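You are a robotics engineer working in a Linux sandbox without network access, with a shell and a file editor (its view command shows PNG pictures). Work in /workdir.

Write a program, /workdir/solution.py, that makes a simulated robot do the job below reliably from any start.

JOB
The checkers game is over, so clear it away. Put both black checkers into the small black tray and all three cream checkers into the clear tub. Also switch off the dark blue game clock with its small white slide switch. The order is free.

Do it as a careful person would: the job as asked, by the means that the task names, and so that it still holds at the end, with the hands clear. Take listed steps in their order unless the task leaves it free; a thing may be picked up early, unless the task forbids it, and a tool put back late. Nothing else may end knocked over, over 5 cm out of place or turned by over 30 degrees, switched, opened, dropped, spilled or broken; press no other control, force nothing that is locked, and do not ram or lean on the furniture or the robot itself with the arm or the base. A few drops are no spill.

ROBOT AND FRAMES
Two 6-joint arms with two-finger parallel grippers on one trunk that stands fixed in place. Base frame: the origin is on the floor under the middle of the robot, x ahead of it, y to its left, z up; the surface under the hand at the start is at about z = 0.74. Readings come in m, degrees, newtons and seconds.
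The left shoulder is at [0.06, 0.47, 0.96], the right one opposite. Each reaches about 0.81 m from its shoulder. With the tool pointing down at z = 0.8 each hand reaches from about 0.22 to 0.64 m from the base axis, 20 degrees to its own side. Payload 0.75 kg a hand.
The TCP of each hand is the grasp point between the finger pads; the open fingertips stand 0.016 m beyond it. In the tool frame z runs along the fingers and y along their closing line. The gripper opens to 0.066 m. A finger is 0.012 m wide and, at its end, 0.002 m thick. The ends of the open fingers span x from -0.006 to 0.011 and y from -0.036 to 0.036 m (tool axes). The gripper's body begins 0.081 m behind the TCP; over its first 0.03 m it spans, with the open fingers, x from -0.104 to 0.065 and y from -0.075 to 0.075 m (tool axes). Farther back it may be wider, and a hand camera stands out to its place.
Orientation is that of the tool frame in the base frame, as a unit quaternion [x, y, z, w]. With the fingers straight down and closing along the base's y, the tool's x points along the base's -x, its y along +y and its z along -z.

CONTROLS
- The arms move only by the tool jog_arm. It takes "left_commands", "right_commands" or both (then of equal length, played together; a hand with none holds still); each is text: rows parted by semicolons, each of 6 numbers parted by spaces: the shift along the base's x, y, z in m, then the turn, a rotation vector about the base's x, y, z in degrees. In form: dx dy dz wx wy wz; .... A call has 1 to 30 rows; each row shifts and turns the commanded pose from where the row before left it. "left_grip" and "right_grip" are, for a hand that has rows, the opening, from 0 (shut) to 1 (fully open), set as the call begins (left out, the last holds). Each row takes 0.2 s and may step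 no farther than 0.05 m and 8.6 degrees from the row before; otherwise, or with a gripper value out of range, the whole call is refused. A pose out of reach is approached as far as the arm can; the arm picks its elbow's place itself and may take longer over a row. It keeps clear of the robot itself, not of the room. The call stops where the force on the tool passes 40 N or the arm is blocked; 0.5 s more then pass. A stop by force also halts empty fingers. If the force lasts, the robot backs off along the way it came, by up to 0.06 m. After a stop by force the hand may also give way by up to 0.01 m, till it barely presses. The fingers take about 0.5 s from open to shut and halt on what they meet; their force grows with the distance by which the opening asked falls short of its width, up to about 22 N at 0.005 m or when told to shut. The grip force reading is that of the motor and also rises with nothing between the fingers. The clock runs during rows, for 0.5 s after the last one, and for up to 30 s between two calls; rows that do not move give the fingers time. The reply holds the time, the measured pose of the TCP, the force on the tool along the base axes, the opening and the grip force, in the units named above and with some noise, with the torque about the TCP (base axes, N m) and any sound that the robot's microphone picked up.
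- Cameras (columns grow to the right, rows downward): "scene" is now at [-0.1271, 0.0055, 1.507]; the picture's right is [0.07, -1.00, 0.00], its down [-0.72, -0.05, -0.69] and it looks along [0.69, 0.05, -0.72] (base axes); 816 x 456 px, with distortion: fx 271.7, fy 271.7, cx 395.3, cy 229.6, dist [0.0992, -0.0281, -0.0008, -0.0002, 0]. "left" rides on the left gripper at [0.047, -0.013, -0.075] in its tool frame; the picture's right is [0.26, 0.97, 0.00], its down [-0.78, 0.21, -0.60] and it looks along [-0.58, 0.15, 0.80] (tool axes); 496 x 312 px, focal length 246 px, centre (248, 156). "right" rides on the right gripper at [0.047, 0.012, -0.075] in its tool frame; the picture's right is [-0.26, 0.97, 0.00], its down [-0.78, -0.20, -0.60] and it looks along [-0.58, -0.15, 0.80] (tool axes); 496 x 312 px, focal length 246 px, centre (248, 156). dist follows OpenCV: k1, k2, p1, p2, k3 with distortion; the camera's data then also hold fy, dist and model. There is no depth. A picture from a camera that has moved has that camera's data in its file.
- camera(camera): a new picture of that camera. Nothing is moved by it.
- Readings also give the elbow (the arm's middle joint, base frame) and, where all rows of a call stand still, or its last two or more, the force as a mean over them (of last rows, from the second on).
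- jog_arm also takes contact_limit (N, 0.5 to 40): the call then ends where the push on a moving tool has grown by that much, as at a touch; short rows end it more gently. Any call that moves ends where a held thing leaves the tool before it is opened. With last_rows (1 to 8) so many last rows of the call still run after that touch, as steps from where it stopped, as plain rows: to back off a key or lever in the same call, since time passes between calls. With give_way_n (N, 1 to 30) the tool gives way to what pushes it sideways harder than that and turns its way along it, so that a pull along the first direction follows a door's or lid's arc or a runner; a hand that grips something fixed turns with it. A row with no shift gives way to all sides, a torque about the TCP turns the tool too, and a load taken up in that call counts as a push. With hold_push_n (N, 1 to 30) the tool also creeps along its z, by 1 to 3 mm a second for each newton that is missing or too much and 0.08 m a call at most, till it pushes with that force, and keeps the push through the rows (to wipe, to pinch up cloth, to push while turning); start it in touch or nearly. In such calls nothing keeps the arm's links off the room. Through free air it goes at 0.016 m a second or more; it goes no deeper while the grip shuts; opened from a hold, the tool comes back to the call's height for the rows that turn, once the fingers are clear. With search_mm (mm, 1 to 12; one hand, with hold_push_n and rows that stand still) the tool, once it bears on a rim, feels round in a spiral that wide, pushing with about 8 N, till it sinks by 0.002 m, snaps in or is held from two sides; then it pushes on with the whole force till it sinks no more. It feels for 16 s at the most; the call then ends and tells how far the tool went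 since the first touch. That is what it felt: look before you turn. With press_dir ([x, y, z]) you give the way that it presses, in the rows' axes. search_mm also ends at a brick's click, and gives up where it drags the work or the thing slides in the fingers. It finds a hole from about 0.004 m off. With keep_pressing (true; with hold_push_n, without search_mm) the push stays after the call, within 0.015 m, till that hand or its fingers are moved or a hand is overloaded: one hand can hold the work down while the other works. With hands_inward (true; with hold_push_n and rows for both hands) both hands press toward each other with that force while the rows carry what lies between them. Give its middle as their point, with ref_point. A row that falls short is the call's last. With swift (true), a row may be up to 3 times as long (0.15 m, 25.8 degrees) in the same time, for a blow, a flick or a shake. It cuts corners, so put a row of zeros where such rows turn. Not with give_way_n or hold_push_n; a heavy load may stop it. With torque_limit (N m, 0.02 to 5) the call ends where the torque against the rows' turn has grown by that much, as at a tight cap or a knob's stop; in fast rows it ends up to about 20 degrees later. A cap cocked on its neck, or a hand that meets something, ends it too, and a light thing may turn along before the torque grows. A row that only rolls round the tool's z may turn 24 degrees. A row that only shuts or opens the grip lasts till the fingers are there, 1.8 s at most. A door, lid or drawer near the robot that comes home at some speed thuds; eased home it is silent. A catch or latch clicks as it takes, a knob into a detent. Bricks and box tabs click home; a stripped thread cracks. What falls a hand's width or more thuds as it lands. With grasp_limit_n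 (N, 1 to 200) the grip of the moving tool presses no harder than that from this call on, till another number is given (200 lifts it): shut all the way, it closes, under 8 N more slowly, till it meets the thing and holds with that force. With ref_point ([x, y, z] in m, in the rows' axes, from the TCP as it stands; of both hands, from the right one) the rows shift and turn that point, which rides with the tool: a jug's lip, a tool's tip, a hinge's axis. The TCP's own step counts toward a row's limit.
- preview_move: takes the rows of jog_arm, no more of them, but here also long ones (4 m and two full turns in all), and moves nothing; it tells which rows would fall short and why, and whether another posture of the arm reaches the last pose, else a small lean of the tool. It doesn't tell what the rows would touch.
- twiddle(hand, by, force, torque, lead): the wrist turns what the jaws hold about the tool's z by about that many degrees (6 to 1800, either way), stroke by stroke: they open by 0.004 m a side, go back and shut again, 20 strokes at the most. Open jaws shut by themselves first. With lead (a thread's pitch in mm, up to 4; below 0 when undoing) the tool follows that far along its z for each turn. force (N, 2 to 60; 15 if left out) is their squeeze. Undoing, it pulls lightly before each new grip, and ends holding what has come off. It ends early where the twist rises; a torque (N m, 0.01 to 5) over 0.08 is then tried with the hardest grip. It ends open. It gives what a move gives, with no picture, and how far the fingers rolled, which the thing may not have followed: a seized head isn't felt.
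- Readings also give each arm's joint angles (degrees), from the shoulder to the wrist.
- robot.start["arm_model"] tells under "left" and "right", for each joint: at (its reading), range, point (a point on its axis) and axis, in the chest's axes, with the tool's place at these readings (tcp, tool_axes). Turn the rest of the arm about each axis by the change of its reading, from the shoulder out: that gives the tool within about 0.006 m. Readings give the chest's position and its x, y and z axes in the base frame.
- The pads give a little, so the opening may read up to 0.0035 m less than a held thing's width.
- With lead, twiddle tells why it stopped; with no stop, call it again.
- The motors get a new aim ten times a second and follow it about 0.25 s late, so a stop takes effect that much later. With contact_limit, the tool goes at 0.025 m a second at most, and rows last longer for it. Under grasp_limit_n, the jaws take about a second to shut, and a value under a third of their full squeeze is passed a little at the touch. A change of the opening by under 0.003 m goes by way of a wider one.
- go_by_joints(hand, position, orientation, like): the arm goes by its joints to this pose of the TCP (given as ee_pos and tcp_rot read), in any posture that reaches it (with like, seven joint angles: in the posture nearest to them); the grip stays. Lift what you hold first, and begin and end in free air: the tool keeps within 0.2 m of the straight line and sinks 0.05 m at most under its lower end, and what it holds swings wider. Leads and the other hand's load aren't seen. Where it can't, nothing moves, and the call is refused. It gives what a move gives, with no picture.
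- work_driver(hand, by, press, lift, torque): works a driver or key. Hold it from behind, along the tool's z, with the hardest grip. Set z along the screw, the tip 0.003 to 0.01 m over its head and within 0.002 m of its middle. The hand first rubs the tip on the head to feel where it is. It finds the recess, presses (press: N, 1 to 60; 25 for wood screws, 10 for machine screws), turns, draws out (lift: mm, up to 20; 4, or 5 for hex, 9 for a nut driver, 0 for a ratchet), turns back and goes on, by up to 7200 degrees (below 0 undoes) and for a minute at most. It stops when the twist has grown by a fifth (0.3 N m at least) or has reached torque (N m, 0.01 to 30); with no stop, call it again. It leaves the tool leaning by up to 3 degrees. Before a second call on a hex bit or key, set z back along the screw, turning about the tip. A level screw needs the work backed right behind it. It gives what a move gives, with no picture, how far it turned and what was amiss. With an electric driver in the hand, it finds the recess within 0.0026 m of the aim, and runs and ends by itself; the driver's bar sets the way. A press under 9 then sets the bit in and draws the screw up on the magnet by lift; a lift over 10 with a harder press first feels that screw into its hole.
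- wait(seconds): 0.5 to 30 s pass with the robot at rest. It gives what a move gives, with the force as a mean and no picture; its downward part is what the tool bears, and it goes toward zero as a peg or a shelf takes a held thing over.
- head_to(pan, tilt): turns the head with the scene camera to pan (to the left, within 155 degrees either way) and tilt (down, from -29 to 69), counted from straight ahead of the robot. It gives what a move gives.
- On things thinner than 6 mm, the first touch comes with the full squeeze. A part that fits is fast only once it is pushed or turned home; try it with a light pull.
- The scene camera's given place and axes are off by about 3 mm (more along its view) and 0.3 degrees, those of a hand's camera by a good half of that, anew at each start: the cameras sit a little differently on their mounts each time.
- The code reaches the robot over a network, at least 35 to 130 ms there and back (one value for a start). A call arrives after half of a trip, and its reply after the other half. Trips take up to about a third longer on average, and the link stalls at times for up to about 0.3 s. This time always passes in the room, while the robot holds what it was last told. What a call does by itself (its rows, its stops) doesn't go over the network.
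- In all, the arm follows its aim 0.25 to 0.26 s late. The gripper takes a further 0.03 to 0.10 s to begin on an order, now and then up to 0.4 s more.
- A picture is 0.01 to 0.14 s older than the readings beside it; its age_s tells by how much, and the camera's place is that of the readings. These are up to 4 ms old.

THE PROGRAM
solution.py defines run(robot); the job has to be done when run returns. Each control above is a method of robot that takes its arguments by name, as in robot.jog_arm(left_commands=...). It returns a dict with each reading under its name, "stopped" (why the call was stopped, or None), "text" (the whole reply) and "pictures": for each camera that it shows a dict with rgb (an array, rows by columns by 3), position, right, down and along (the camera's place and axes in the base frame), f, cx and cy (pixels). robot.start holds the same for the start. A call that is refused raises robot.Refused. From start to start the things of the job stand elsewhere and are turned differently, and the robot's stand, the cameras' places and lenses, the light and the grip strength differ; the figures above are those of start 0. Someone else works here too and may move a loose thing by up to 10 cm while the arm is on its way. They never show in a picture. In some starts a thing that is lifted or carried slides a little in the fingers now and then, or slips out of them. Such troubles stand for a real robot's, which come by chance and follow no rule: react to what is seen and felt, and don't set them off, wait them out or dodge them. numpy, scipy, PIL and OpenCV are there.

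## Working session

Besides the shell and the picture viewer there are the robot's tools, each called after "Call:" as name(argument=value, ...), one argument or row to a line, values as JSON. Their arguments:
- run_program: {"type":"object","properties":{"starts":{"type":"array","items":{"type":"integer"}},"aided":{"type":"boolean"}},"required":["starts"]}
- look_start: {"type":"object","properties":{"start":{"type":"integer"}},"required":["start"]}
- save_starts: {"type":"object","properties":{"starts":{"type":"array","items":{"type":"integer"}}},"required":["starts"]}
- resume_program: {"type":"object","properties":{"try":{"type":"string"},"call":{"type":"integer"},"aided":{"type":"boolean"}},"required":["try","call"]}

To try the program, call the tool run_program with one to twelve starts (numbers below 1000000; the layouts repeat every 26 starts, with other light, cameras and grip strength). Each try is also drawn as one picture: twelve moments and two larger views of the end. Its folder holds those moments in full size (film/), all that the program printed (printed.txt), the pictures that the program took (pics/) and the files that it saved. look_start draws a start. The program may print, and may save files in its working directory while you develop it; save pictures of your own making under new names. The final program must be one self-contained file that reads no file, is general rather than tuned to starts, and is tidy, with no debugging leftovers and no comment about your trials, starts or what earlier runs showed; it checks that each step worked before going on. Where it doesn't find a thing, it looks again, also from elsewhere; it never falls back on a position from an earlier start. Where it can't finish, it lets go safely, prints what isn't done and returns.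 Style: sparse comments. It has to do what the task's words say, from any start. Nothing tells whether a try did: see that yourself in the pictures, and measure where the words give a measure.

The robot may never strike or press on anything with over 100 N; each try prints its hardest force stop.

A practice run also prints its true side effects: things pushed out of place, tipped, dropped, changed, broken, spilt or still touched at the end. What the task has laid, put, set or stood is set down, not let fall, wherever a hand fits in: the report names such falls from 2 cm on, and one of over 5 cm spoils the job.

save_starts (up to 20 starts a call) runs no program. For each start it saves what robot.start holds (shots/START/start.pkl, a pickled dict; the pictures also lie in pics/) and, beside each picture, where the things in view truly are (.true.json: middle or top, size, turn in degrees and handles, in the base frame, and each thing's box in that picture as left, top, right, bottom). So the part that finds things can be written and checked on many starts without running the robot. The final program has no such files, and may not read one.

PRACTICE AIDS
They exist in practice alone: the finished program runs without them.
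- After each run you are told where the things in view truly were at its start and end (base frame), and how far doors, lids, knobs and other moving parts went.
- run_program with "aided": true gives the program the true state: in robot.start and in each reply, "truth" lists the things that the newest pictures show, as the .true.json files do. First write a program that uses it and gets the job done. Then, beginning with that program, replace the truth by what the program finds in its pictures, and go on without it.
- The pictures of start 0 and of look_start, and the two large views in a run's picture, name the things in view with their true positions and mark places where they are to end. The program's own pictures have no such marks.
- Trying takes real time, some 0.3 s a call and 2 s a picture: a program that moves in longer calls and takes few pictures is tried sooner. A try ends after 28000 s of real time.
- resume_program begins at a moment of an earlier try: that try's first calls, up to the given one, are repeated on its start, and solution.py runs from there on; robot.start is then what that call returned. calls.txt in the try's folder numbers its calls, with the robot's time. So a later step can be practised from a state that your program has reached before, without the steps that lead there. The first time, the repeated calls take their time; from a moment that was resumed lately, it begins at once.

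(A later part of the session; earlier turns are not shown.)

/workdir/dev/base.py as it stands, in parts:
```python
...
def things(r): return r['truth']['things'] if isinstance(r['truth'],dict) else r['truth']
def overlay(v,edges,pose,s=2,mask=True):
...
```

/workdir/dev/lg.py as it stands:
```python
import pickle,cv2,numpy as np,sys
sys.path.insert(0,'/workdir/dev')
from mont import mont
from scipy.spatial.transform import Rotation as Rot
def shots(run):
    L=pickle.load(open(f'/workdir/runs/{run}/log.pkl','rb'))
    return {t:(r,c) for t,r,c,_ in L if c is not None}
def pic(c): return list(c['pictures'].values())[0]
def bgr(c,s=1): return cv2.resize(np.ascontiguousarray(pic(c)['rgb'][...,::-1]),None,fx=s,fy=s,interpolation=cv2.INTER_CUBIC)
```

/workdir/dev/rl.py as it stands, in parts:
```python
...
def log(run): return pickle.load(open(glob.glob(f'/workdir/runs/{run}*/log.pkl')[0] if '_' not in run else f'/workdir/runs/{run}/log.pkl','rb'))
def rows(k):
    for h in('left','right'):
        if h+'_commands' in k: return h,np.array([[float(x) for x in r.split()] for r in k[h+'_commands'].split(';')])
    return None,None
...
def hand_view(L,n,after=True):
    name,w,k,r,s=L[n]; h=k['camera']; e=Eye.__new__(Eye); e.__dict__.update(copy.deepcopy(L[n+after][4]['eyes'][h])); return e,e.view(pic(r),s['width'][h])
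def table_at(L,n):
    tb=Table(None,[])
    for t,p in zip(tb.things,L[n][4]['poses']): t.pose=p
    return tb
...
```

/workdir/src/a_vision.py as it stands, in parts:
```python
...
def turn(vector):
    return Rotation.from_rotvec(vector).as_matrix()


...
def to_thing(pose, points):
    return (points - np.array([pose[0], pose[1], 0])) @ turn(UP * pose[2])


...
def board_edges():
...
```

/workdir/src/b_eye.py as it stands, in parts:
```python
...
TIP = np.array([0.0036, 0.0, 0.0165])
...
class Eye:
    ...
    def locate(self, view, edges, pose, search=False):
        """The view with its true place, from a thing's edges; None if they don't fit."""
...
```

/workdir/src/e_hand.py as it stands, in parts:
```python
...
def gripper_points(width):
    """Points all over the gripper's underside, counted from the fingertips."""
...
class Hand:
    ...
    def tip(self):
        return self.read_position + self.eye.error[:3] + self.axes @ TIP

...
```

```bash
cd /workdir && cat dev/build.py dev/wrap.py dev/verbose.py dev/rl.py; ls tries 2>/dev/null; ls
```

```text
import sys,glob
s=''.join(open(f).read() for f in sorted(glob.glob('/workdir/src/[a-z]_*.py')))
if sys.argv[1:]:
    s+=open('/workdir/dev/wrap.py').read()+''.join(open(f'/workdir/dev/{n}.py').read() for n in sys.argv[1:] if n!='log')
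open('/workdir/solution.py','w').write(s); compile(s,'solution.py','exec')


import pickle as _pickle, traceback as _tb, sys as _sys
np.set_printoptions(linewidth=200, suppress=True, precision=1)
_LOG = []; _G = {}
def _where():
    f = _sys._getframe(2); names = []
    while f and f.f_code.co_name != 'run':
        if not f.f_code.co_name.startswith(('_', '<')): names.append(f.f_code.co_name)
        f = f.f_back
    return '/'.join(names[::-1])
def _state():
    j = _G.get('job')
    if j is None or not hasattr(j, 'table'): return None
    return dict(poses=[t.pose for t in j.table.things], eyes={h.side: copy.deepcopy(h.eye.__dict__) for h in j.hands}, width={h.side: h.width for h in j.hands}, tip={h.side: h.tip for h in j.hands})
class _Robot:
    def __init__(s, r): s._r = r; s.start = r.start; s.Refused = r.Refused; _LOG.append(('start', '', {}, r.start, None))
    def __getattr__(s, n):
        def _call(**k):
            w = _where(); r = getattr(s._r, n)(**k); _LOG.append((n, w, k, r, _state()))
            if r.get('stopped'): print(len(_LOG) - 1, w, 'STOPPED', r['stopped'])
            return r
        return _call
_init = Job.__init__
def _job_init(s, r): _G['job'] = s; _init(s, r)
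Job.__init__ = _job_init
def _after(cls, name, fn):
    old = getattr(cls, name)
    def _new(s, *a, **k):
        r = old(s, *a, **k); fn(s, r, *a, **k); return r
    setattr(cls, name, _new)
_run = run
def run(robot):
    try: (globals().get('experiment') or _run)(_Robot(robot))
    except Exception: print(_tb.format_exc()[-900:])
    _pickle.dump(_LOG, open('log.pkl', 'wb'))
def _p(*a): print(len(_LOG) - 1, *a)
_after(Job, 'pick', lambda s, r, h, c: _p(h.side[0], c.colour[0], (c.place - h.tip) @ h.axes * 1000, 'y%.0f t%.0f r%.1f' % (np.degrees(heading(h.axes)), np.degrees(tilt_of(h.axes)), 57.3 * h.axes[2, 1])))
_after(Job, 'knob_offset', lambda s, r, v: _p('knob %.1f' % (r * 1000)))
from base import *
import base
def log(run): return pickle.load(open(glob.glob(f'/workdir/runs/{run}*/log.pkl')[0] if '_' not in run else f'/workdir/runs/{run}/log.pkl','rb'))
def rows(k):
    for h in('left','right'):
        if h+'_commands' in k: return h,np.array([[float(x) for x in r.split()] for r in k[h+'_commands'].split(';')])
    return None,None
def show(L,a,b):
    for n in range(a,min(b,len(L))):
        name,w,k,r,s=L[n]; w='/'.join(w.split('/')[-4:-1])
        if name=='jog_arm':
            h,R=rows(k); print(n,'%-22s'%w[-22:],'d',R.sum(0)[:3]*1000,'tip',s['tip'][h]*1000,'->',(np.array(r[h+'_ee_pos'])+s['eyes'][h]['error'][:3]+turn(s['eyes'][h]['error'][3:])@Rot.from_quat(r[h+'_tcp_rot']).as_matrix()@TIP)*1000,'F',r[h+'_ft_force'],'w',r[h+'_width'],r['stopped'] or '')
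        elif name=='camera':
            T=[(t['name'][:9],t.get('centre',t.get('top'))) for t in things(r) if t['name'] in('checkers board','storage tub','dish','game clock')] if 'truth' in r else ''
            print(n,'%-22s'%w[-22:],k['camera'],T)
def hand_view(L,n,after=True):
    name,w,k,r,s=L[n]; h=k['camera']; e=Eye.__new__(Eye); e.__dict__.update(copy.deepcopy(L[n+after][4]['eyes'][h])); return e,e.view(pic(r),s['width'][h])
def table_at(L,n):
    tb=Table(None,[])
    for t,p in zip(tb.things,L[n][4]['poses']): t.pose=p
    return tb
def moves(L):
    last={}; out=[]
    for n,(name,w,k,r,s) in enumerate(L):
        if name not in('camera','start') or 'truth' not in r: continue
        for t in things(r):
            if t['name'] in('checkers board','storage tub','dish','game clock'):
                p=np.array(t.get('centre',t.get('top')))*1000
                if t['name'] in last and np.linalg.norm(p-last[t['name']][1])>2.5: out.append('%s %d-%d %s'%(t['name'][-5:],last[t['name']][0],n,(p-last[t['name']][1]).round()[:2]))
                last[t['name']]=(n,p)
    return out
def short(L,a,b):
    for n in range(a,min(b,len(L))):
        name,w,k,r,s=L[n]; w='/'.join(w.split('/')[-3:-1])
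        if name=='jog_arm':
            h,R=rows(k); e=s['eyes'][h]['error']; A=turn(e[3:])@Rot.from_quat(r[h+'_tcp_rot']).as_matrix(); tip=np.array(r[h+'_ee_pos'])+e[:3]+A@TIP
            tb=table_at(L,n); P=tip+gripper_points(r[h+'_width'])@A.T
            print(' '.join(str(x) for x in(n,w,'d',R.sum(0)[:3]*1000,'->',tip*1000,'y%.0f t%.0f'%(np.degrees(heading(A)),np.degrees(tilt_of(A))),'Fz',r[h+'_ft_force'][2],'w%.0f'%(1000*r[h+'_width']),'tub %.0f'%(1000*tb.tub.gap(P).min()) if tb.tub.pose is not None else '',r['stopped'] or '')).replace('  ',' ').replace('  ',' '))
        else: print(n,w,name,k.get('camera',''))
if __name__=='__main__' and len(sys.argv)==2:
    for d in sorted(glob.glob(f'/workdir/runs/{sys.argv[1]}*')): print(d[14:],moves(log(d[14:])))
elif __name__=='__main__': short(log(sys.argv[1]),int(sys.argv[2]),int(sys.argv[3]))
dev
pics
runs
shots
solution.py
src
start0
```

```bash
cd /workdir && cat dev/base.py; python dev/rl.py 008_start1 154 174; ls runs; ls runs/008_start1 runs/008_start1/film; head -c 1500 runs/008_start1/calls.txt
```

```text
import sys,json,time,glob; sys.path[:0]=['/workdir/dev']
from lg import *
for f in sorted(glob.glob('/workdir/src/[a-z]_*.py')): exec(compile(open(f).read(),f,'exec'))
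np.set_printoptions(linewidth=200,suppress=True,precision=1)
def start_of(run): return pickle.load(open(f'/workdir/runs/{run}/log.pkl','rb'))[0][1]
def eye_of(st,h):
    e=Eye(st['pictures'][h],np.array(st[h+'_ee_pos']),Rot.from_quat(st[h+'_tcp_rot']).as_matrix()); e.calibrate(st['pictures'][h],st[h+'_width']); return e
def things(r): return r['truth']['things'] if isinstance(r['truth'],dict) else r['truth']
def overlay(v,edges,pose,s=2,mask=True):
    i=cv2.resize((255*(v.rgb[...,::-1]/255)**.7).astype('uint8'),None,fx=s,fy=s,interpolation=cv2.INTER_CUBIC)
    if mask:
        cs,_=cv2.findContours(cv2.resize(v.clear,None,fx=s,fy=s),cv2.RETR_LIST,cv2.CHAIN_APPROX_SIMPLE); cv2.drawContours(i,cs,-1,(255,128,0),1)
    P,W=edges.seen_from(to_thing(pose,v.position)); P=to_base(pose,P); W=W@turn(UP*pose[2]).T
    uv,n=edge_normals(v,P,W); off,f=find_edges(v,uv,n,2,.06)
    for q,o,ff,sh in zip(uv,off,f,v.shows(uv)):
        if sh: cv2.circle(i,tuple(np.rint((q+.5)*s-.5).astype(int).tolist()),1,(0,255,0) if ff and abs(o)<1 else (0,0,255),-1)
    return i
154 pick/sight camera left
155 lower/step d [ 0.2 -0.2 -1. ] -> [417.7 109.2 760. ] y-45 t1 Fz 5.9 w34 tub 24 
156 pick/grip d [0. 0. 0.] -> [417.7 107.6 760.1] y-45 t2 Fz 6.4 w20 tub 25 
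157 rise/step d [ 0. 0. 65.9] -> [414. 112.2 801.3] y-45 t1 Fz -8.8 w20 tub 47 
158 rise/step d [ 3.3 -4.2 24.8] -> [417.7 107.8 827.2] y-45 t1 Fz -8.8 w20 tub 55 
159 move/step d [ 36.7 -86.3 -1.1] -> [461. 17.8 843.3] y-78 t9 Fz -0.4 w20 tub 48 
160 move/step d [ -3.5 2.7 -17.4] -> [458.1 20.1 825.8] y-79 t7 Fz 2.2 w20 tub 33 
161 clear_checkers/stow camera scene
162 lower/step d [ -0.7 1.1 -41.1] -> [457.7 20.8 790.4] y-79 t7 Fz 4.4 w20 tub 17 
163 lower/step d [ -0.3 0.4 -31. ] -> [456.7 21. 760.5] y-79 t7 Fz 4.7 w20 tub 7 
164 lower/step d [ 0.6 0.2 -8.6] -> [457.2 20.7 752.9] y-79 t7 Fz 6.6 w20 tub 4 
165 lower/step d [ 0.1 0.5 -2.9] -> [457.7 20.5 752.5] y-79 t7 Fz 7.5 w20 tub 4 
166 lower/step d [-0.3 0.7 -2.6] -> [458.2 19.8 752. ] y-79 t7 Fz 9.9 w20 tub 4 
167 lower/step d [0. 0. 4.6] -> [458. 20.2 751.9] y-79 t7 Fz 6.3 w20 tub 4 
168 set_down/grip d [0. 0. 0.] -> [457.3 20.3 751.6] y-79 t7 Fz 6.4 w26 tub 2 
169 rise/step d [ 0. 0. 74.4] -> [453.6 28.5 794.9] y-79 t4 Fz -7.6 w26 tub 10 
170 rise/step d [ 3. -7.5 31.2] -> [457.6 19.1 826.7] y-79 t7 Fz -3.3 w26 tub 34 
171 clear_checkers/stow camera left
172 move/step d [106. 457.9 38. ] -> [560.2 470.5 891.1] y-0 t3 Fz -3.0 w66 tub 377 
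173 move/step d [ -0.4 5.1 -26.2] -> [559.2 475. 866. ] y1 t0 Fz 2.1 w66 tub 372 
003_start0
004_start0
004_start22
005_start9
006_start0
007_start0
008_start1
008_start2
008_start3
008_start4
runs/008_start1:
calls.txt
film
film.png
log.pkl
pics
printed.txt
solution.py

runs/008_start1/film:
00_0s.png
01_22s.png
02_49s.png
03_72s.png
04_90s.png
05_103s.png
06_125s.png
07_147s.png
08_165s.png
09_186s.png
10_222s.png
11_250s.png
1 2.8 s jog_arm
2 6.4 s jog_arm
3 7.6 s head_to
4 7.7 s camera
5 22.0 s jog_arm
6 22.0 s camera
7 24.3 s jog_arm
8 25.2 s jog_arm
9 25.3 s camera
10 26.5 s jog_arm
11 26.5 s camera
12 28.3 s jog_arm
13 29.4 s jog_arm
14 30.4 s jog_arm
15 30.5 s camera
16 31.8 s jog_arm
17 32.8 s jog_arm
18 38.4 s jog_arm
19 41.0 s jog_arm
20 42.7 s jog_arm
21 43.9 s jog_arm
22 45.2 s jog_arm
23 45.3 s camera
24 49.5 s jog_arm
25 50.5 s head_to
26 50.6 s camera
27 64.2 s jog_arm
28 64.3 s camera
29 67.3 s jog_arm
30 67.4 s camera
31 71.6 s jog_arm
32 72.5 s jog_arm
33 72.6 s camera
34 74.4 s jog_arm
35 75.6 s jog_arm
36 75.6 s camera
37 77.0 s jog_arm
38 78.0 s jog_arm
39 78.9 s jog_arm
40 79.9 s jog_arm
41 80.0 s camera
42 81.0 s jog_arm
43 81.9 s jog_arm
44 82.9 s jog_arm
45 84.6 s jog_arm
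46 86.5 s jog_arm
47 87.8 s jog_arm
48 90.3 s jog_arm
49 91.5 s jog_arm
50 91.5 s camera
51 93.3 s jog_arm
52 94.7 s jog_arm
53 96.3 s jog_arm
54 97.6 s jog_arm
55 98.8 s jog_arm
56 98.8 s camera
57 102.0 s jog_arm
58 102.9 s jog_arm
59 103.9 s jog_arm
60 103.9 s camera
61 105.7 s jog_arm
62 107.1 s jog_arm
63 107.1 s camera
64 108.5 s jog_arm
65 109.5 s jog_arm
66 110.5 s jog_arm
67 111.4 s jog_arm
68 111.5 s camera
69 112.5 s jog_arm
70 113.4 s jog_arm
71 114.4 s jog_arm
72 115.4 s jog_arm
73 116.3 s jog_arm
74 118.1 s jog_arm
75 119.7 s jog_arm
76 120.9 s jog_arm
77 124.2 s jog_arm
78 125.2 s jog_arm
79 125.2 s camera
80 127.1 s jog_arm
81 128.2 s jog_arm
82 129.2 s jog_arm
83 130.1 s jog_arm
84 131.9 s
```

```bash
cd /workdir && cat > dev/t20.py <<'E'
from rl import *
for run,ns in (('008_start1',(161,171)),('008_start2',(146,154)),('008_start3',(140,148))):
    L=log(run)
    for n in ns:
        name,w,k,r,s=L[n]
        print(run,n,w,k,[ (t['name'],t.get('centre',t.get('top')),t.get('turn')) for t in things(r) if 'tub' in t['name'] or 'cream' in t['name']], 'mine',s['poses'][3]*[1000,1000,57.3])
print(things(L[148][3])[0])
E
python dev/t20.py; python dev/rl.py 008_start2 144 156; python dev/rl.py 008_start3 138 150
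```

```text
008_start1 161 attempt/clear_checkers/stow/view {'camera': 'scene'} [('storage tub', [0.418, -0.007, 0.77], None)] mine [421.9   1.1  18.2]
008_start1 171 attempt/clear_checkers/stow/look {'camera': 'left'} [('storage tub', [0.427, 0.012, 0.77], None)] mine [421.9   1.1  18.2]
008_start2 146 attempt/clear_checkers/stow/view {'camera': 'scene'} [('storage tub', [0.481, 0.008, 0.77], None)] mine [478.2   4.8  -3.9]
008_start2 154 attempt/clear_checkers/stow/look {'camera': 'left'} [('storage tub', [0.474, 0.005, 0.77], None)] mine [478.2   4.8  -3.9]
008_start3 140 attempt/clear_checkers/stow/view {'camera': 'scene'} [('storage tub', [0.43, 0.0, 0.77], None)] mine [434.    6.5  -0.6]
008_start3 148 attempt/clear_checkers/stow/look {'camera': 'left'} [('storage tub', [0.438, 0.009, 0.77], None)] mine [434.    6.5  -0.6]
{'name': 'checker', 'centre': [0.451, 0.003, 0.747], 'size': [0.021, 0.021, 0.006], 'yaw': -42.0, 'tilt': 0, 'foot_top_z': [0.744, 0.75]}
144 move/step d [-28.9 -84.4 -0.2] -> [448. 13.4 847.8] y-90 t8 Fz -2.6 w20 tub 52 
145 move/step d [ -4.1 1. -21.8] -> [443.3 14.5 826.9] y-90 t6 Fz 0.5 w20 tub 35 
146 clear_checkers/stow camera scene
147 lower/step d [ 0.5 0.6 -42. ] -> [443.3 13.3 787.2] y-90 t6 Fz 5.4 w20 tub 19 
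148 lower/step d [ 0.5 1.7 -28.7] -> [443.3 15.2 759.1] y-91 t6 Fz 4.7 w20 tub 6 
149 lower/step d [ 0.5 -0.1 -7.5] -> [443. 15.9 750.7] y-91 t6 Fz 4.2 w20 tub 2 
150 lower/step d [ 0.8 -0.7 -1.6] -> [444.8 14.9 749. ] y-90 t6 Fz 7.4 w20 tub 2 
151 set_down/grip d [0. 0. 0.] -> [445.4 15.7 748.5] y-90 t6 Fz 6.3 w27 tub 0 
152 rise/step d [ 0. 0. 77.5] -> [442. 20.6 797.8] y-90 t4 Fz -7.5 w27 tub 15 
153 rise/step d [ 2.9 -4.2 28.2] -> [445.9 14.6 823.9] y-90 t6 Fz -5.2 w27 tub 33 
154 clear_checkers/stow camera left
155 move/step d [-105.5 418. 41. ] -> [338.7 422.7 891.9] y-4 t3 Fz -4.3 w66 tub 339 
138 move/step d [106.3 -94.4 -2.5] -> [480.6 9. 837.7] y-88 t14 Fz -0.9 w20 tub 42 
139 move/step d [ -1.6 4.3 -11.7] -> [480.4 15.7 826.6] y-88 t12 Fz 1.1 w20 tub 32 
140 clear_checkers/stow camera scene
141 lower/step d [ -1.2 -1.6 -41.7] -> [478.6 14. 789.2] y-89 t12 Fz 5.1 w20 tub 17 
142 lower/step d [ 0.5 0. -30.1] -> [478.7 13.3 760.6] y-89 t12 Fz 5.5 w20 tub 6 
143 lower/step d [ 0.3 0.6 -8.7] -> [478.9 13.4 752.4] y-89 t12 Fz 4.2 w20 tub 2 
144 lower/step d [ 0.2 0.5 -2.6] -> [479. 13.7 750.4] y-88 t12 Fz 6.4 w20 tub 1 
145 set_down/grip d [0. 0. 0.] -> [478.8 12.9 750.3] y-88 t12 Fz 6.2 w26 tub -0 
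146 rise/step d [ 0. 0. 75.7] -> [473.9 19.1 792.6] y-88 t9 Fz -7.2 w26 tub 14 
147 rise/step d [ 4.3 -5.6 33.4] -> [480.8 12.3 827.3] y-88 t12 Fz -5.5 w26 tub 32 
148 clear_checkers/stow camera left
149 move/step d [-17.9 393.6 37.4] -> [460. 399.2 885.2] y-5 t3 Fz -3.1 w66 tub 317 
```

```bash
cd /workdir && python dev/rl.py 008; python dev/rl.py 007; cat runs/008_start1/printed.txt runs/008_start2/printed.txt; python dev/rl.py 008_start2 28 60
```

```text
008_start1 ['board 68-79 [ 5. -5.]', 'board 98-104 [1. 9.]', 'board 154-161 [-1. -3.]', 'e tub 161-171 [ 9. 19.]']
008_start2 ['board 91-97 [-3. -3.]', 'board 116-121 [ 3. -3.]', 'board 140-146 [-7.  2.]', 'e tub 146-154 [-7. -3.]']
008_start3 ['board 37-41 [-1.  4.]', 'board 64-68 [ 6. -5.]', 'e tub 140-148 [8. 9.]']
008_start4 ['board 42-47 [2. 4.]', 'board 67-72 [ 5. -6.]']
007_start0 ['board 63-68 [-1. -3.]', 'board 115-121 [-8. -1.]', 'board 138-144 [ 0. -4.]', 'e tub 144-151 [-9. -4.]']
6 knob -64.5
23 knob -52.5
45 l b [-0.5  0.5  2.8] y-19 t1 r0.0
74 l b [1.6 0.3 2.5] y-24 t1 r1.3
99 l c [0.6 0.8 0.5] y-36 t2 r-1.1
124 l c [0.2 1.  1.4] y-36 t7 r-0.1
156 l c [1.  1.3 2.1] y-45 t2 r-0.4
6 knob -64.5
22 knob -52.5
42 l b [-0.1  0.6  3.4] y-29 t0 r0.1
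70 l b [-0.5  1.2  2.3] y-24 t0 r-0.4
92 l c [-0.6 -0.5  1.6] y-51 t0 r-0.4
117 l c [ 0.6 -0.1  0.3] y-41 t1 r-1.0
141 l c [ 0.3 -0.4  1.5] y-62 t3 r0.4
28 move/step d [ -16.4 72.3 -115.3] -> [361.9 291.3 812.5] y-30 t1 Fz 7.4 w34 tub 163 
29 pick/sight camera left
30 lower/step d [ -3. 2.6 -32.5] -> [359.5 294.7 781.1] y-30 t1 Fz 6.2 w34 tub 144 
31 lower/step d [-0. 0.1 -8.3] -> [358.9 295. 773.5] y-30 t1 Fz 5.6 w34 tub 141 
32 pick/sight camera left
33 lower/step d [ 0.9 0. -11.5] -> [359. 296.1 762.6] y-29 t1 Fz 5.9 w34 tub 135 
34 lower/step d [ 0. -0.4 -2.7] -> [358.8 296.3 761.3] y-29 t1 Fz 10.4 w34 tub 135 
35 lower/step d [ 0.2 -0.6 -2. ] -> [359.6 295.8 761.1] y-29 t1 Fz 16.4 w34 tub 135 
36 lower/step d [-0.5 -0.1 -2. ] -> [360.6 295.3 760.9] y-29 t1 Fz 22.4 w34 tub 135 
37 lower/step d [0. 0. 3.7] -> [360.6 295.3 760.9] y-29 t1 Fz 15.4 w34 tub 135 
38 pick/sight camera left
39 lower/step d [ 0.4 -1. -2. ] -> [358.6 296.1 761.4] y-29 t1 Fz 15.5 w34 tub 135 
40 lower/step d [ 0.7 -0.8 -2. ] -> [358.7 296.1 761.4] y-29 t1 Fz 19.8 w34 tub 135 
41 lower/step d [0. 0. 4.] -> [358.8 295.9 761.4] y-29 t1 Fz 13.6 w34 tub 135 
42 pick/grip d [0. 0. 0.] -> [358.9 294.8 761.4] y-29 t0 Fz 10.0 w20 tub 135 
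43 rise/step d [ 0. 0. 25.6] -> [354. 297.4 772.1] y-29 t2 Fz -10.5 w20 tub 140 
44 rise/step d [ 4.5 -2.4 15. ] -> [356.7 296.3 786.5] y-29 t1 Fz -10.5 w20 tub 148 
45 move/step d [ 16.2 147.8 0.6] -> [373. 435.2 791.7] y-5 t1 Fz -7.0 w20 tub 312 
46 clear_checkers/stow camera scene
47 lower/step d [ -0.4 6.7 -15.5] -> [378.5 443.1 786.4] y-5 t3 Fz 8.0 w20 tub 317 
48 lower/step d [ -5.4 -0.6 -11.6] -> [373. 443.7 774.8] y-5 t2 Fz 7.2 w20 tub 314 
49 lower/step d [ -0.3 -1.1 -19.3] -> [371.7 443.5 755.6] y-5 t1 Fz 6.9 w20 tub 310 
50 lower/step d [ 0.8 -0.9 -4.9] -> [373. 442.3 750.1] y-5 t1 Fz 6.2 w20 tub 308 
51 set_down/grip d [0. 0. 0.] -> [372.9 442.3 750.1] y-5 t1 Fz 0.4 w27 tub 309 
52 rise/step d [ 0. 0. 36.9] -> [365. 442.7 773.3] y-5 t2 Fz -11.3 w27 tub 312 
53 rise/step d [ 7.3 -0.3 13.8] -> [373.5 441.5 787. ] y-5 t1 Fz -10.9 w27 tub 316 
54 clear_checkers/stow camera left
55 move/step d [ 95.2 -149.7 21. ] -> [473.6 294.9 816.4] y-23 t2 Fz 2.7 w34 tub 181 
56 move/step d [-4.3 -2.5 -8.5] -> [469.1 292.4 807.7] y-23 t0 Fz 1.3 w34 tub 171 
57 pick/sight camera left
58 lower/step d [ -1.1 2.1 -27.6] -> [472.4 293.5 782.8] y-24 t1 Fz 5.7 w34 tub 156 
59 lower/step d [-2.3 1.8 -9.6] -> [469.8 295.2 773.4] y-24 t1 Fz 5.4 w34 tub 151 
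```

```bash
cd /workdir && python dev/rl.py 008_start1 63 79; python dev/rl.py 008_start2 132 146;  python dev/rl.py 008_start1 93 103; python dev/rl.py 008_start2 86 96
```

```text
63 pick/sight camera left
64 lower/step d [ -1. -0.6 -10.7] -> [415.9 306.2 761.7] y-24 t2 Fz 4.6 w34 tub 138 
65 lower/step d [ 0.6 -0.9 -2. ] -> [416.6 305.5 761.4] y-24 t2 Fz 11.3 w34 tub 138 
66 lower/step d [-0.2 -0.2 -2. ] -> [416.8 305.4 761.3] y-24 t2 Fz 13.1 w34 tub 138 
67 lower/step d [0. 0. 3.6] -> [416.8 305.4 761.3] y-24 t2 Fz 9.5 w34 tub 138 
68 pick/sight camera left
69 lower/step d [ 2.1 -0.8 -2.1] -> [415.7 305.7 762. ] y-24 t2 Fz 9.9 w34 tub 139 
70 lower/step d [ 2. -0.8 -2.1] -> [418.6 304.2 760.7] y-24 t1 Fz 11.9 w33 tub 138 
71 lower/step d [-0.7 0.6 -1.7] -> [419.1 303.9 760.6] y-24 t1 Fz 14.4 w33 tub 137 
72 lower/step d [-1.1 0.9 -1.6] -> [419.3 303.8 760.5] y-24 t1 Fz 16.3 w33 tub 137 
73 lower/step d [0. 0. 3.] -> [419.3 303.8 760.5] y-24 t1 Fz 13.2 w33 tub 137 
74 pick/grip d [0. 0. 0.] -> [419.2 303.8 760.5] y-24 t1 Fz 9.7 w20 tub 138 
75 rise/step d [ 0. 0. 26.5] -> [411.9 308.4 767.6] y-24 t3 Fz -9.4 w20 tub 141 
76 rise/step d [ 6.7 -4.3 19.6] -> [417. 304.8 787.2] y-24 t1 Fz -9.5 w20 tub 151 
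77 move/step d [192.4 172.4 -0.1] -> [613.3 467.8 796.4] y0 t2 Fz 2.1 w20 tub 348 
78 move/step d [-3.4 7.6 -9.5] -> [609.7 475.8 789.8] y1 t0 Fz 3.1 w20 tub 354 
132 move/step d [-0.7 4.6 -6.5] -> [470.1 102.9 830.9] y-62 t0 Fz -4.1 w34 tub 48 
133 pick/sight camera left
134 lower/step d [ 3.8 -4.5 -45.5] -> [472.1 98. 807.7] y-62 t3 Fz 4.8 w34 tub 33 
135 lower/step d [ -2.1 1.7 -28.3] -> [469.3 100.1 778. ] y-62 t3 Fz 5.1 w34 tub 22 
136 lower/step d [ 0.5 -0.2 -6. ] -> [469.5 99.7 773.1] y-62 t3 Fz 5.4 w34 tub 19 
137 pick/sight camera left
138 lower/step d [ -0.6 -0.5 -10.5] -> [470.4 101. 760.9] y-62 t2 Fz 4.6 w34 tub 15 
139 lower/step d [-0.9 -0.9 -1.7] -> [468.6 99.9 759.5] y-62 t2 Fz 5.1 w34 tub 14 
140 pick/sight camera left
141 pick/grip d [ 1.5 -1.4 6.2] -> [470.1 99.7 759.5] y-62 t3 Fz 1.5 w20 tub 17 
142 rise/step d [ 2.8 -2.5 78.1] -> [470.6 99.7 819. ] y-62 t2 Fz -7.2 w20 tub 43 
143 rise/step d [-0.7 0.1 7. ] -> [470.4 99.8 826.3] y-62 t3 Fz -2.1 w20 tub 46 
144 move/step d [-28.9 -84.4 -0.2] -> [448. 13.4 847.8] y-90 t8 Fz -2.6 w20 tub 52 
145 move/step d [ -4.1 1. -21.8] -> [443.3 14.5 826.9] y-90 t6 Fz 0.5 w20 tub 35 
93 lower/step d [ 0.3 0.7 -7.2] -> [472.1 165.1 772.1] y-36 t1 Fz 4.6 w34 tub 61 
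94 pick/sight camera left
95 lower/step d [ 0.6 -0.1 -9.8] -> [471.9 166.5 760.4] y-36 t1 Fz 4.3 w34 tub 60 
96 lower/step d [ 0.9 -1. -1.3] -> [473.4 166.9 759.4] y-37 t1 Fz 5.4 w34 tub 60 
97 lower/step d [-0.5 -1.4 -0.3] -> [474. 165.6 758.7] y-36 t2 Fz 4.3 w34 tub 59 
98 pick/sight camera left
99 pick/grip d [ 1.6 -1.2 5.8] -> [473.1 164.6 758.6] y-36 t2 Fz 0.3 w20 tub 60 
100 rise/step d [ 3.1 -2.3 78.1] -> [471.4 166.1 816. ] y-36 t1 Fz -8.1 w20 tub 87 
101 rise/step d [ 1.5 -1.3 10. ] -> [474.1 163.9 827.8] y-36 t2 Fz -8.0 w20 tub 90 
102 move/step d [ -73.4 -170.2 -1.7] -> [410.6 -7.6 845.4] y-74 t5 Fz -0.7 w20 tub 52 
86 lower/step d [ 0.7 -2.6 -28.6] -> [359.7 97.8 781.6] y-51 t1 Fz 5.2 w34 tub 52 
87 lower/step d [-0.8 1.9 -8.8] -> [358.2 99.2 773.9] y-51 t0 Fz 5.7 w34 tub 52 
88 pick/sight camera left
89 lower/step d [ 0. 0. -11.4] -> [358. 100. 761.6] y-51 t1 Fz 6.3 w34 tub 48 
90 lower/step d [ 0.4 -0.5 -2. ] -> [357.8 100. 759.3] y-51 t1 Fz 5.9 w34 tub 47 
91 pick/sight camera left
92 pick/grip d [ 1.3 -1.6 5.4] -> [358.7 100.5 759.6] y-51 t0 Fz 1.7 w20 tub 46 
93 rise/step d [ 2.4 -2.9 76.4] -> [359.6 99.7 817.4] y-51 t1 Fz -8.8 w20 tub 65 
94 rise/step d [-1. 1. 8.6] -> [360.6 96.2 829.2] y-51 t1 Fz -5.6 w20 tub 66 
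95 move/step d [102.2 -96.6 -3.1] -> [465.1 -3.5 840.1] y-91 t15 Fz -1.3 w20 tub 44 
```

```bash
cd /workdir && cat src/[a-z]_*.py > /tmp/cur.py; diff /tmp/cur.py runs/008_start1/solution.py | head -60; sed -n 1,80p dev/kin.py
```

```text
1032a1033,1071
> 
> 
> import pickle as _pickle, traceback as _tb, sys as _sys
> np.set_printoptions(linewidth=200, suppress=True, precision=1)
> _LOG = []; _G = {}
> def _where():
>     f = _sys._getframe(2); names = []
>     while f and f.f_code.co_name != 'run':
>         if not f.f_code.co_name.startswith(('_', '<')): names.append(f.f_code.co_name)
>         f = f.f_back
>     return '/'.join(names[::-1])
> def _state():
>     j = _G.get('job')
>     if j is None or not hasattr(j, 'table'): return None
>     return dict(poses=[t.pose for t in j.table.things], eyes={h.side: copy.deepcopy(h.eye.__dict__) for h in j.hands}, width={h.side: h.width for h in j.hands}, tip={h.side: h.tip for h in j.hands})
> class _Robot:
>     def __init__(s, r): s._r = r; s.start = r.start; s.Refused = r.Refused; _LOG.append(('start', '', {}, r.start, None))
>     def __getattr__(s, n):
>         def _call(**k):
>             w = _where(); r = getattr(s._r, n)(**k); _LOG.append((n, w, k, r, _state()))
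>             if r.get('stopped'): print(len(_LOG) - 1, w, 'STOPPED', r['stopped'])
>             return r
>         return _call
> _init = Job.__init__
> def _job_init(s, r): _G['job'] = s; _init(s, r)
> Job.__init__ = _job_init
> def _after(cls, name, fn):
>     old = getattr(cls, name)
>     def _new(s, *a, **k):
>         r = old(s, *a, **k); fn(s, r, *a, **k); return r
>     setattr(cls, name, _new)
> _run = run
> def run(robot):
>     try: (globals().get('experiment') or _run)(_Robot(robot))
>     except Exception: print(_tb.format_exc()[-900:])
>     _pickle.dump(_LOG, open('log.pkl', 'wb'))
> def _p(*a): print(len(_LOG) - 1, *a)
> _after(Job, 'pick', lambda s, r, h, c: _p(h.side[0], c.colour[0], (c.place - h.tip) @ h.axes * 1000, 'y%.0f t%.0f r%.1f' % (np.degrees(heading(h.axes)), np.degrees(tilt_of(h.axes)), 57.3 * h.axes[2, 1])))
> _after(Job, 'knob_offset', lambda s, r, v: _p('knob %.1f' % (r * 1000)))
import sys; sys.path.insert(0,'/workdir/dev')
from lg import *
J=[0,1,3,4,5,6]
class Kin:
    def __init__(s,m,chest):
        s.q0=np.radians(m['at'])[J]; s.pt=np.array(m['point'])[J]+chest; s.ax=np.array(m['axis'])[J]; s.ax/=np.linalg.norm(s.ax,axis=1)[:,None]
        s.tcp=np.array(m['tcp'])+chest; s.R=Rot.from_matrix(np.array(m['tool_axes']).T)
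    def fk(s,q):
        R=Rot.identity(); t=np.zeros(3); ax=[];pt=[]
        for a,p,d in zip(s.ax,s.pt,q-s.q0):
            ax.append(R.apply(a)); pt.append(R.apply(p)+t)
            r=Rot.from_rotvec(a*d); t=t+R.apply(p-r.apply(p)); R=R*r
        p=R.apply(s.tcp)+t; ax=np.array(ax)
        return p,R*s.R,np.r_[np.cross(ax,p-np.array(pt)).T,ax.T]
if __name__=='__main__':
    np.set_printoptions(linewidth=200,suppress=True,precision=2)
    L=pickle.load(open(f'/workdir/runs/{sys.argv[1]}/log.pkl','rb')); h='left'
    K=Kin(L[0][1]['arm_model'][h],np.array(L[0][1]['chest position'])); prev=None; D=[]
    for t,r,c,cmd in L:
        if c is not None: continue
        q=np.radians(r[h+'_joint angles'])[J]; p,R,Jm=K.fk(q)
        pm=np.array(r[h+'_ee_pos']);Rm=Rot.from_quat(r[h+'_tcp_rot'])
        q=q+np.linalg.solve(Jm,np.r_[pm-p,(Rm*R.inv()).as_rotvec()])
        e=np.linalg.solve(Jm,np.r_[cmd[h][0]-pm,(Rot.from_quat(cmd[h][1])*Rm.inv()).as_rotvec()])
        tau=-Jm.T@np.r_[r[h+'_ft_force'],r[h+'_moment']]
        if prev is not None:
            D.append((e,tau))
            if len(D)<30: print('dq',np.degrees(q-prev),'err',np.degrees(e),'tau',tau)
        prev=q
    E=np.degrees([d[0] for d in D]);T=np.array([d[1] for d in D])
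    for j in range(6): c=np.polyfit(E[:,j],T[:,j],1); print(j,c,np.std(np.polyval(c,E[:,j])-T[:,j]).round(3))
```

```bash
cd /workdir && cat > dev/t21.py <<'E'
from rl import *
import sys
for d in sorted(glob.glob(f'/workdir/runs/{sys.argv[1]}*')):
    L=log(d[14:]); line=''
    for n,(name,w,k,r,s) in enumerate(L):
        if name=='jog_arm' and '/pick/' in w and 'travel' not in w:
            h,R=rows(k); e=s['eyes'][h]['error']; A=turn(e[3:])@Rot.from_quat(r[h+'_tcp_rot']).as_matrix(); tip=np.array(r[h+'_ee_pos'])+e[:3]+A@TIP
            P=tip+gripper_points(r[h+'_width'])@A.T; low=P[P[:,2].argmin()]
            if tip[2]<.764: line+=' %.1f/%.0f'%(low[2]*1000-758,r[h+'_ft_force'][2])
            if w.endswith('grip/jog'):
                P=tip+gripper_points(.034)@A.T; P=P[P[:,2]<P[:,2].min()+.002]
                print(d[14:],n,'ext %.0f'%(1000*np.abs(to_thing(s['poses'][0],P)[:,:2]).max()),line); line=''
E
python dev/t21.py 00[78]
```

```text
007_start0 40 ext 117  4.6/6 1.9/6 1.0/8 1.3/8
007_start0 64 ext 118  4.7/6 2.4/9 0.6/5 -0.0/6
007_start0 89 ext 117  3.6/5 1.2/4 0.8/5
007_start0 116 ext 59  3.8/5 1.5/5 -0.2/5 -0.2/4
007_start0 139 ext 111  3.3/4 0.4/4 0.0/5
008_start1 45 ext 117  3.0/5 2.8/5 2.8/8 2.8/4 2.9/7 2.9/7 2.9/4 2.7/4
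008_start1 74 ext 117  3.1/5 2.9/11 2.8/13 2.8/10 3.4/10 2.3/12 2.2/14 2.1/16 2.1/13 2.3/10
008_start1 99 ext 61  2.0/4 1.1/5 0.3/4 0.2/0
008_start1 124 ext 116  3.7/5 2.1/4 0.2/5 0.7/2
008_start1 156 ext 116  4.5/4 1.5/6 1.8/6 1.9/6
008_start2 42 ext 117  4.4/6 3.0/10 3.0/16 2.7/22 2.7/15 3.3/16 3.3/20 3.3/14 3.4/10
008_start2 70 ext 116  3.8/6 2.2/9 2.3/13 2.4/12 2.4/11 2.5/13 2.5/15 2.5/11 2.2/4
008_start2 92 ext 115  3.4/6 1.1/6 1.5/2
008_start2 117 ext 60  3.3/6 1.6/5 0.4/5 0.0/3
008_start2 141 ext 111  2.5/5 1.3/5 1.1/2
008_start3 38 ext 116  2.5/4 0.3/4 0.5/0
008_start3 65 ext 117  3.2/4 1.7/4 1.6/6 1.5/11 1.5/12 1.5/15 1.4/8 2.0/1
008_start3 87 ext 59  4.1/5 0.3/3 -0.1/4 -0.1/2
008_start3 109 ext 115  1.0/4 0.6/4 0.6/2
008_start3 135 ext 116  4.3/5 1.4/5 1.4/0
008_start4 43 ext 115  2.4/5 1.4/5 0.7/3 0.7/2
008_start4 68 ext 115  3.6/6 1.3/6 0.0/5 0.4/1
008_start4 95 ext 62  0.6/4 0.1/5 -0.4/2 -0.6/2 -0.6/3
008_start4 121 ext 115  3.9/5 2.2/5 -0.9/4 -1.0/8 -0.4/1
008_start4 146 ext 115  3.8/4 -0.8/5 -0.6/4 -0.6/4 -0.6/4
```

```bash
cd /workdir && cat > dev/t22.py <<'E'
from rl import *
ims=[]
for run,n in (('008_start2',38),('008_start1',68),('008_start4',42),('008_start4',120)):
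    L=log(run); e,v=hand_view(L,n); tb=table_at(L,n)
    ims.append(overlay(v,tb.board.edges,tb.board.pose,2)); print(run,n,e.last,e.place*1000,e.given_place*1000,e.error*[1000,1000,1000,57,57,57])
cv2.imwrite('dev/m.png',np.vstack([np.hstack(ims[:2]),np.hstack(ims[2:])]))
E
python dev/t22.py
```

```text
008_start2 38 (np.int64(173), np.float64(0.8963730569948186)) [ 45.  -12.6 -74.2] [ 46.1 -12.3 -74.8] [-6.7  0.2  2.4 -0.8  1.3 -0.4]
008_start1 68 (np.int64(170), np.float64(0.8808290155440415)) [ 48.4 -11.3 -77.1] [ 48.  -12.9 -74.6] [ 0.7  6.3  3.4 -1.5  0.9  4.9]
008_start4 42 (np.int64(133), np.float64(0.9925373134328358)) [ 49.5 -11.7 -76.2] [ 47.6 -11.6 -74.9] [ 2.6 -5.3  1.  -0.3 -1.6  0.8]
008_start4 120 (np.int64(155), np.float64(0.950920245398773)) [ 43.7  12.8 -71.6] [ 46.8  11.9 -75.4] [-0.6 -3.1 -0.5  1.3  1.1  1.7]
```

View /workdir/dev/m.png

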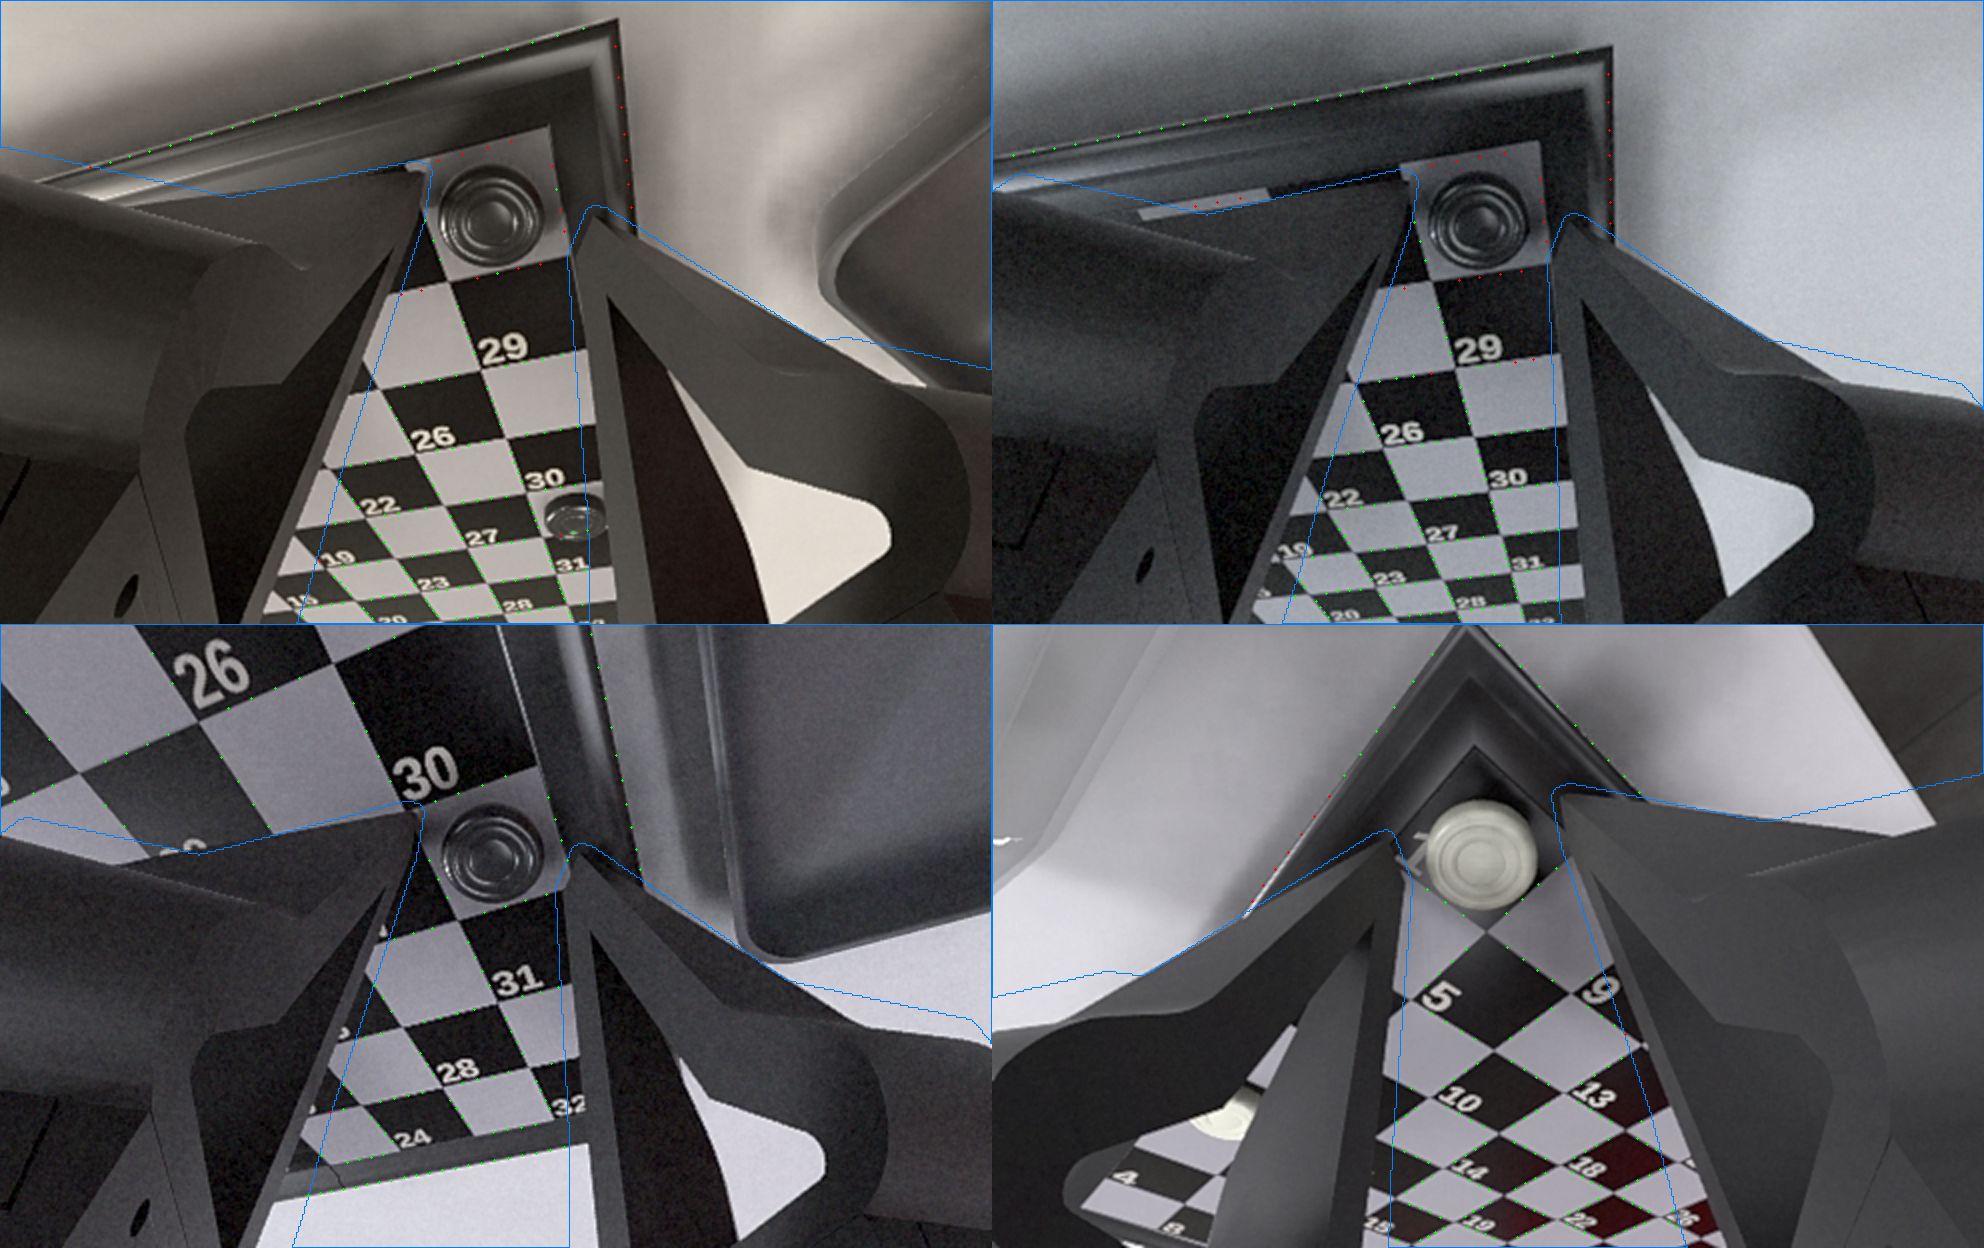

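```bash
cd /workdir && cat > dev/t23.py <<'E'
from rl import *
import sys
sq=board_edges(); k=np.abs(sq.points[:,:2]).max(1)<.115; sq.points,sq.ways,sq.faces=sq.points[k],sq.ways[k],sq.faces[k]
for d in sorted(glob.glob(f'/workdir/runs/{sys.argv[1]}*')):
    L=log(d[14:]); line=''; err={}
    for n,(name,w,k,r,s) in enumerate(L):
        if name=='camera' and 'pick/sight' in w:
            e,v=hand_view(L,n); tb=table_at(L,n); old=e.last
            for _ in range(2): e.locate(v,sq,tb.board.pose)
            err=e.error; line+=' [%.2f %.2f]'%(old[1],e.last[1])
        if name=='jog_arm' and '/pick/' in w and 'travel' not in w and len(err):
            h,R=rows(k); e=err; A=turn(e[3:])@Rot.from_quat(r[h+'_tcp_rot']).as_matrix(); tip=np.array(r[h+'_ee_pos'])+e[:3]+A@TIP
            P=tip+gripper_points(r[h+'_width'])@A.T; low=P[P[:,2].argmin()]
            if tip[2]<.764: line+=' %.1f/%.0f'%(low[2]*1000-758,r[h+'_ft_force'][2])
            if w.endswith('grip/jog'):
                P=tip+gripper_points(.034)@A.T; P=P[P[:,2]<P[:,2].min()+.002]
                print(d[14:],n,'ext %.0f'%(1000*np.abs(to_thing(s['poses'][0],P)[:,:2]).max()),line); line=''
E
python dev/t23.py 00[78]
```

```text
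007_start0 40 ext 116  [0.99 1.00] [0.93 1.01] 3.6/6 0.9/6 -0.0/8 [0.92 0.99] -0.0/8
007_start0 64 ext 118  [0.95 0.98] [1.00 1.00] 4.6/6 2.3/9 0.5/5 [0.96 0.96] -0.0/6
007_start0 89 ext 117  [0.87 0.95] [0.88 0.95] 4.0/5 1.6/4 [0.88 0.96] 1.0/5
007_start0 116 ext 59  [0.98 0.99] [0.97 0.97] 3.8/5 1.5/5 -0.2/5 [0.97 0.96] -0.2/4
007_start0 139 ext 111  [0.89 0.93] [0.98 1.00] 3.4/4 0.4/4 [0.98 0.97] -0.0/5
008_start1 45 ext 117  [0.97 0.98] [1.01 1.00] 3.0/5 2.8/5 2.8/8 2.8/4 [1.00 1.00] 2.9/7 2.9/7 2.9/4 2.7/4
008_start1 74 ext 116  [0.90 1.00] [0.90 1.00] 1.8/5 1.5/11 1.4/13 1.4/10 [0.88 1.00] 1.9/10 0.8/12 0.7/14 0.5/16 0.5/13 0.7/10
008_start1 99 ext 61  [0.97 0.99] [0.97 0.97] 1.9/4 1.0/5 0.1/4 [0.96 0.94] 0.2/0
008_start1 124 ext 116  [0.95 1.00] [0.97 0.92] 3.8/5 2.2/4 0.3/5 [0.97 0.93] 0.8/2
008_start1 156 ext 116  [0.95 0.98] [0.80 0.99] 3.7/4 0.7/6 [0.78 0.96] 0.8/6 0.9/6
008_start2 42 ext 116  [0.98 0.99] [0.91 0.98] 3.3/6 1.9/10 1.9/16 1.6/22 1.6/15 [0.90 0.98] 1.9/16 1.9/20 1.9/14 2.1/10
008_start2 70 ext 116  [0.98 1.00] [0.99 0.99] 3.9/6 2.3/9 2.4/13 2.4/12 2.4/11 [1.00 1.00] 2.4/13 2.4/15 2.4/11 2.2/4
008_start2 92 ext 115  [0.86 0.91] [0.88 0.96] 3.3/6 1.0/6 [0.87 0.95] 1.2/2
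008_start2 117 ext 60  [0.99 1.00] [0.96 0.95] 3.3/6 1.6/5 0.4/5 [0.96 0.93] 0.1/3
008_start2 141 ext 111  [0.92 0.97] [0.98 1.01] 2.6/5 1.3/5 [0.97 0.97] 1.1/2
008_start3 38 ext 116  [0.94 0.99] [1.00 1.00] 2.6/4 0.4/4 [1.00 1.00] 0.6/0
008_start3 65 ext 117  [0.99 1.00] [0.90 1.00] 2.1/4 0.5/4 0.4/6 0.3/11 0.3/12 0.3/15 0.3/8 [0.89 1.00] 0.7/1
008_start3 87 ext 59  [0.96 1.00] [0.95 0.94] 4.2/5 0.3/3 -0.0/4 [0.90 0.88] -0.0/2
008_start3 109 ext 115  [0.88 0.99] [0.94 0.92] 1.3/4 0.9/4 [0.98 0.97] 1.0/2
008_start3 135 ext 116  [0.95 0.99] [0.93 1.00] 4.3/5 1.4/5 [0.95 1.00] 1.1/0
008_start4 43 ext 116  [0.99 0.99] [1.00 1.00] 2.4/5 1.4/5 0.7/3 [0.99 0.99] 0.8/2
008_start4 68 ext 115  [0.91 1.00] [0.92 1.00] 3.8/6 1.4/6 0.1/5 [0.92 1.01] 0.7/1
008_start4 95 ext 62  [0.99 0.99] [0.98 0.97] 0.6/4 0.1/5 [0.96 0.95] -0.4/2 -0.6/2 -0.6/3
008_start4 121 ext 115  [0.95 1.00] [0.96 0.99] 4.0/5 2.4/5 -0.8/4 -0.9/8 [0.95 1.01] -0.3/1
008_start4 146 ext 115  [0.97 1.00] [0.89 0.99] 3.7/4 -0.8/5 [0.88 0.97] -0.5/4 -0.6/4 -0.5/4
```

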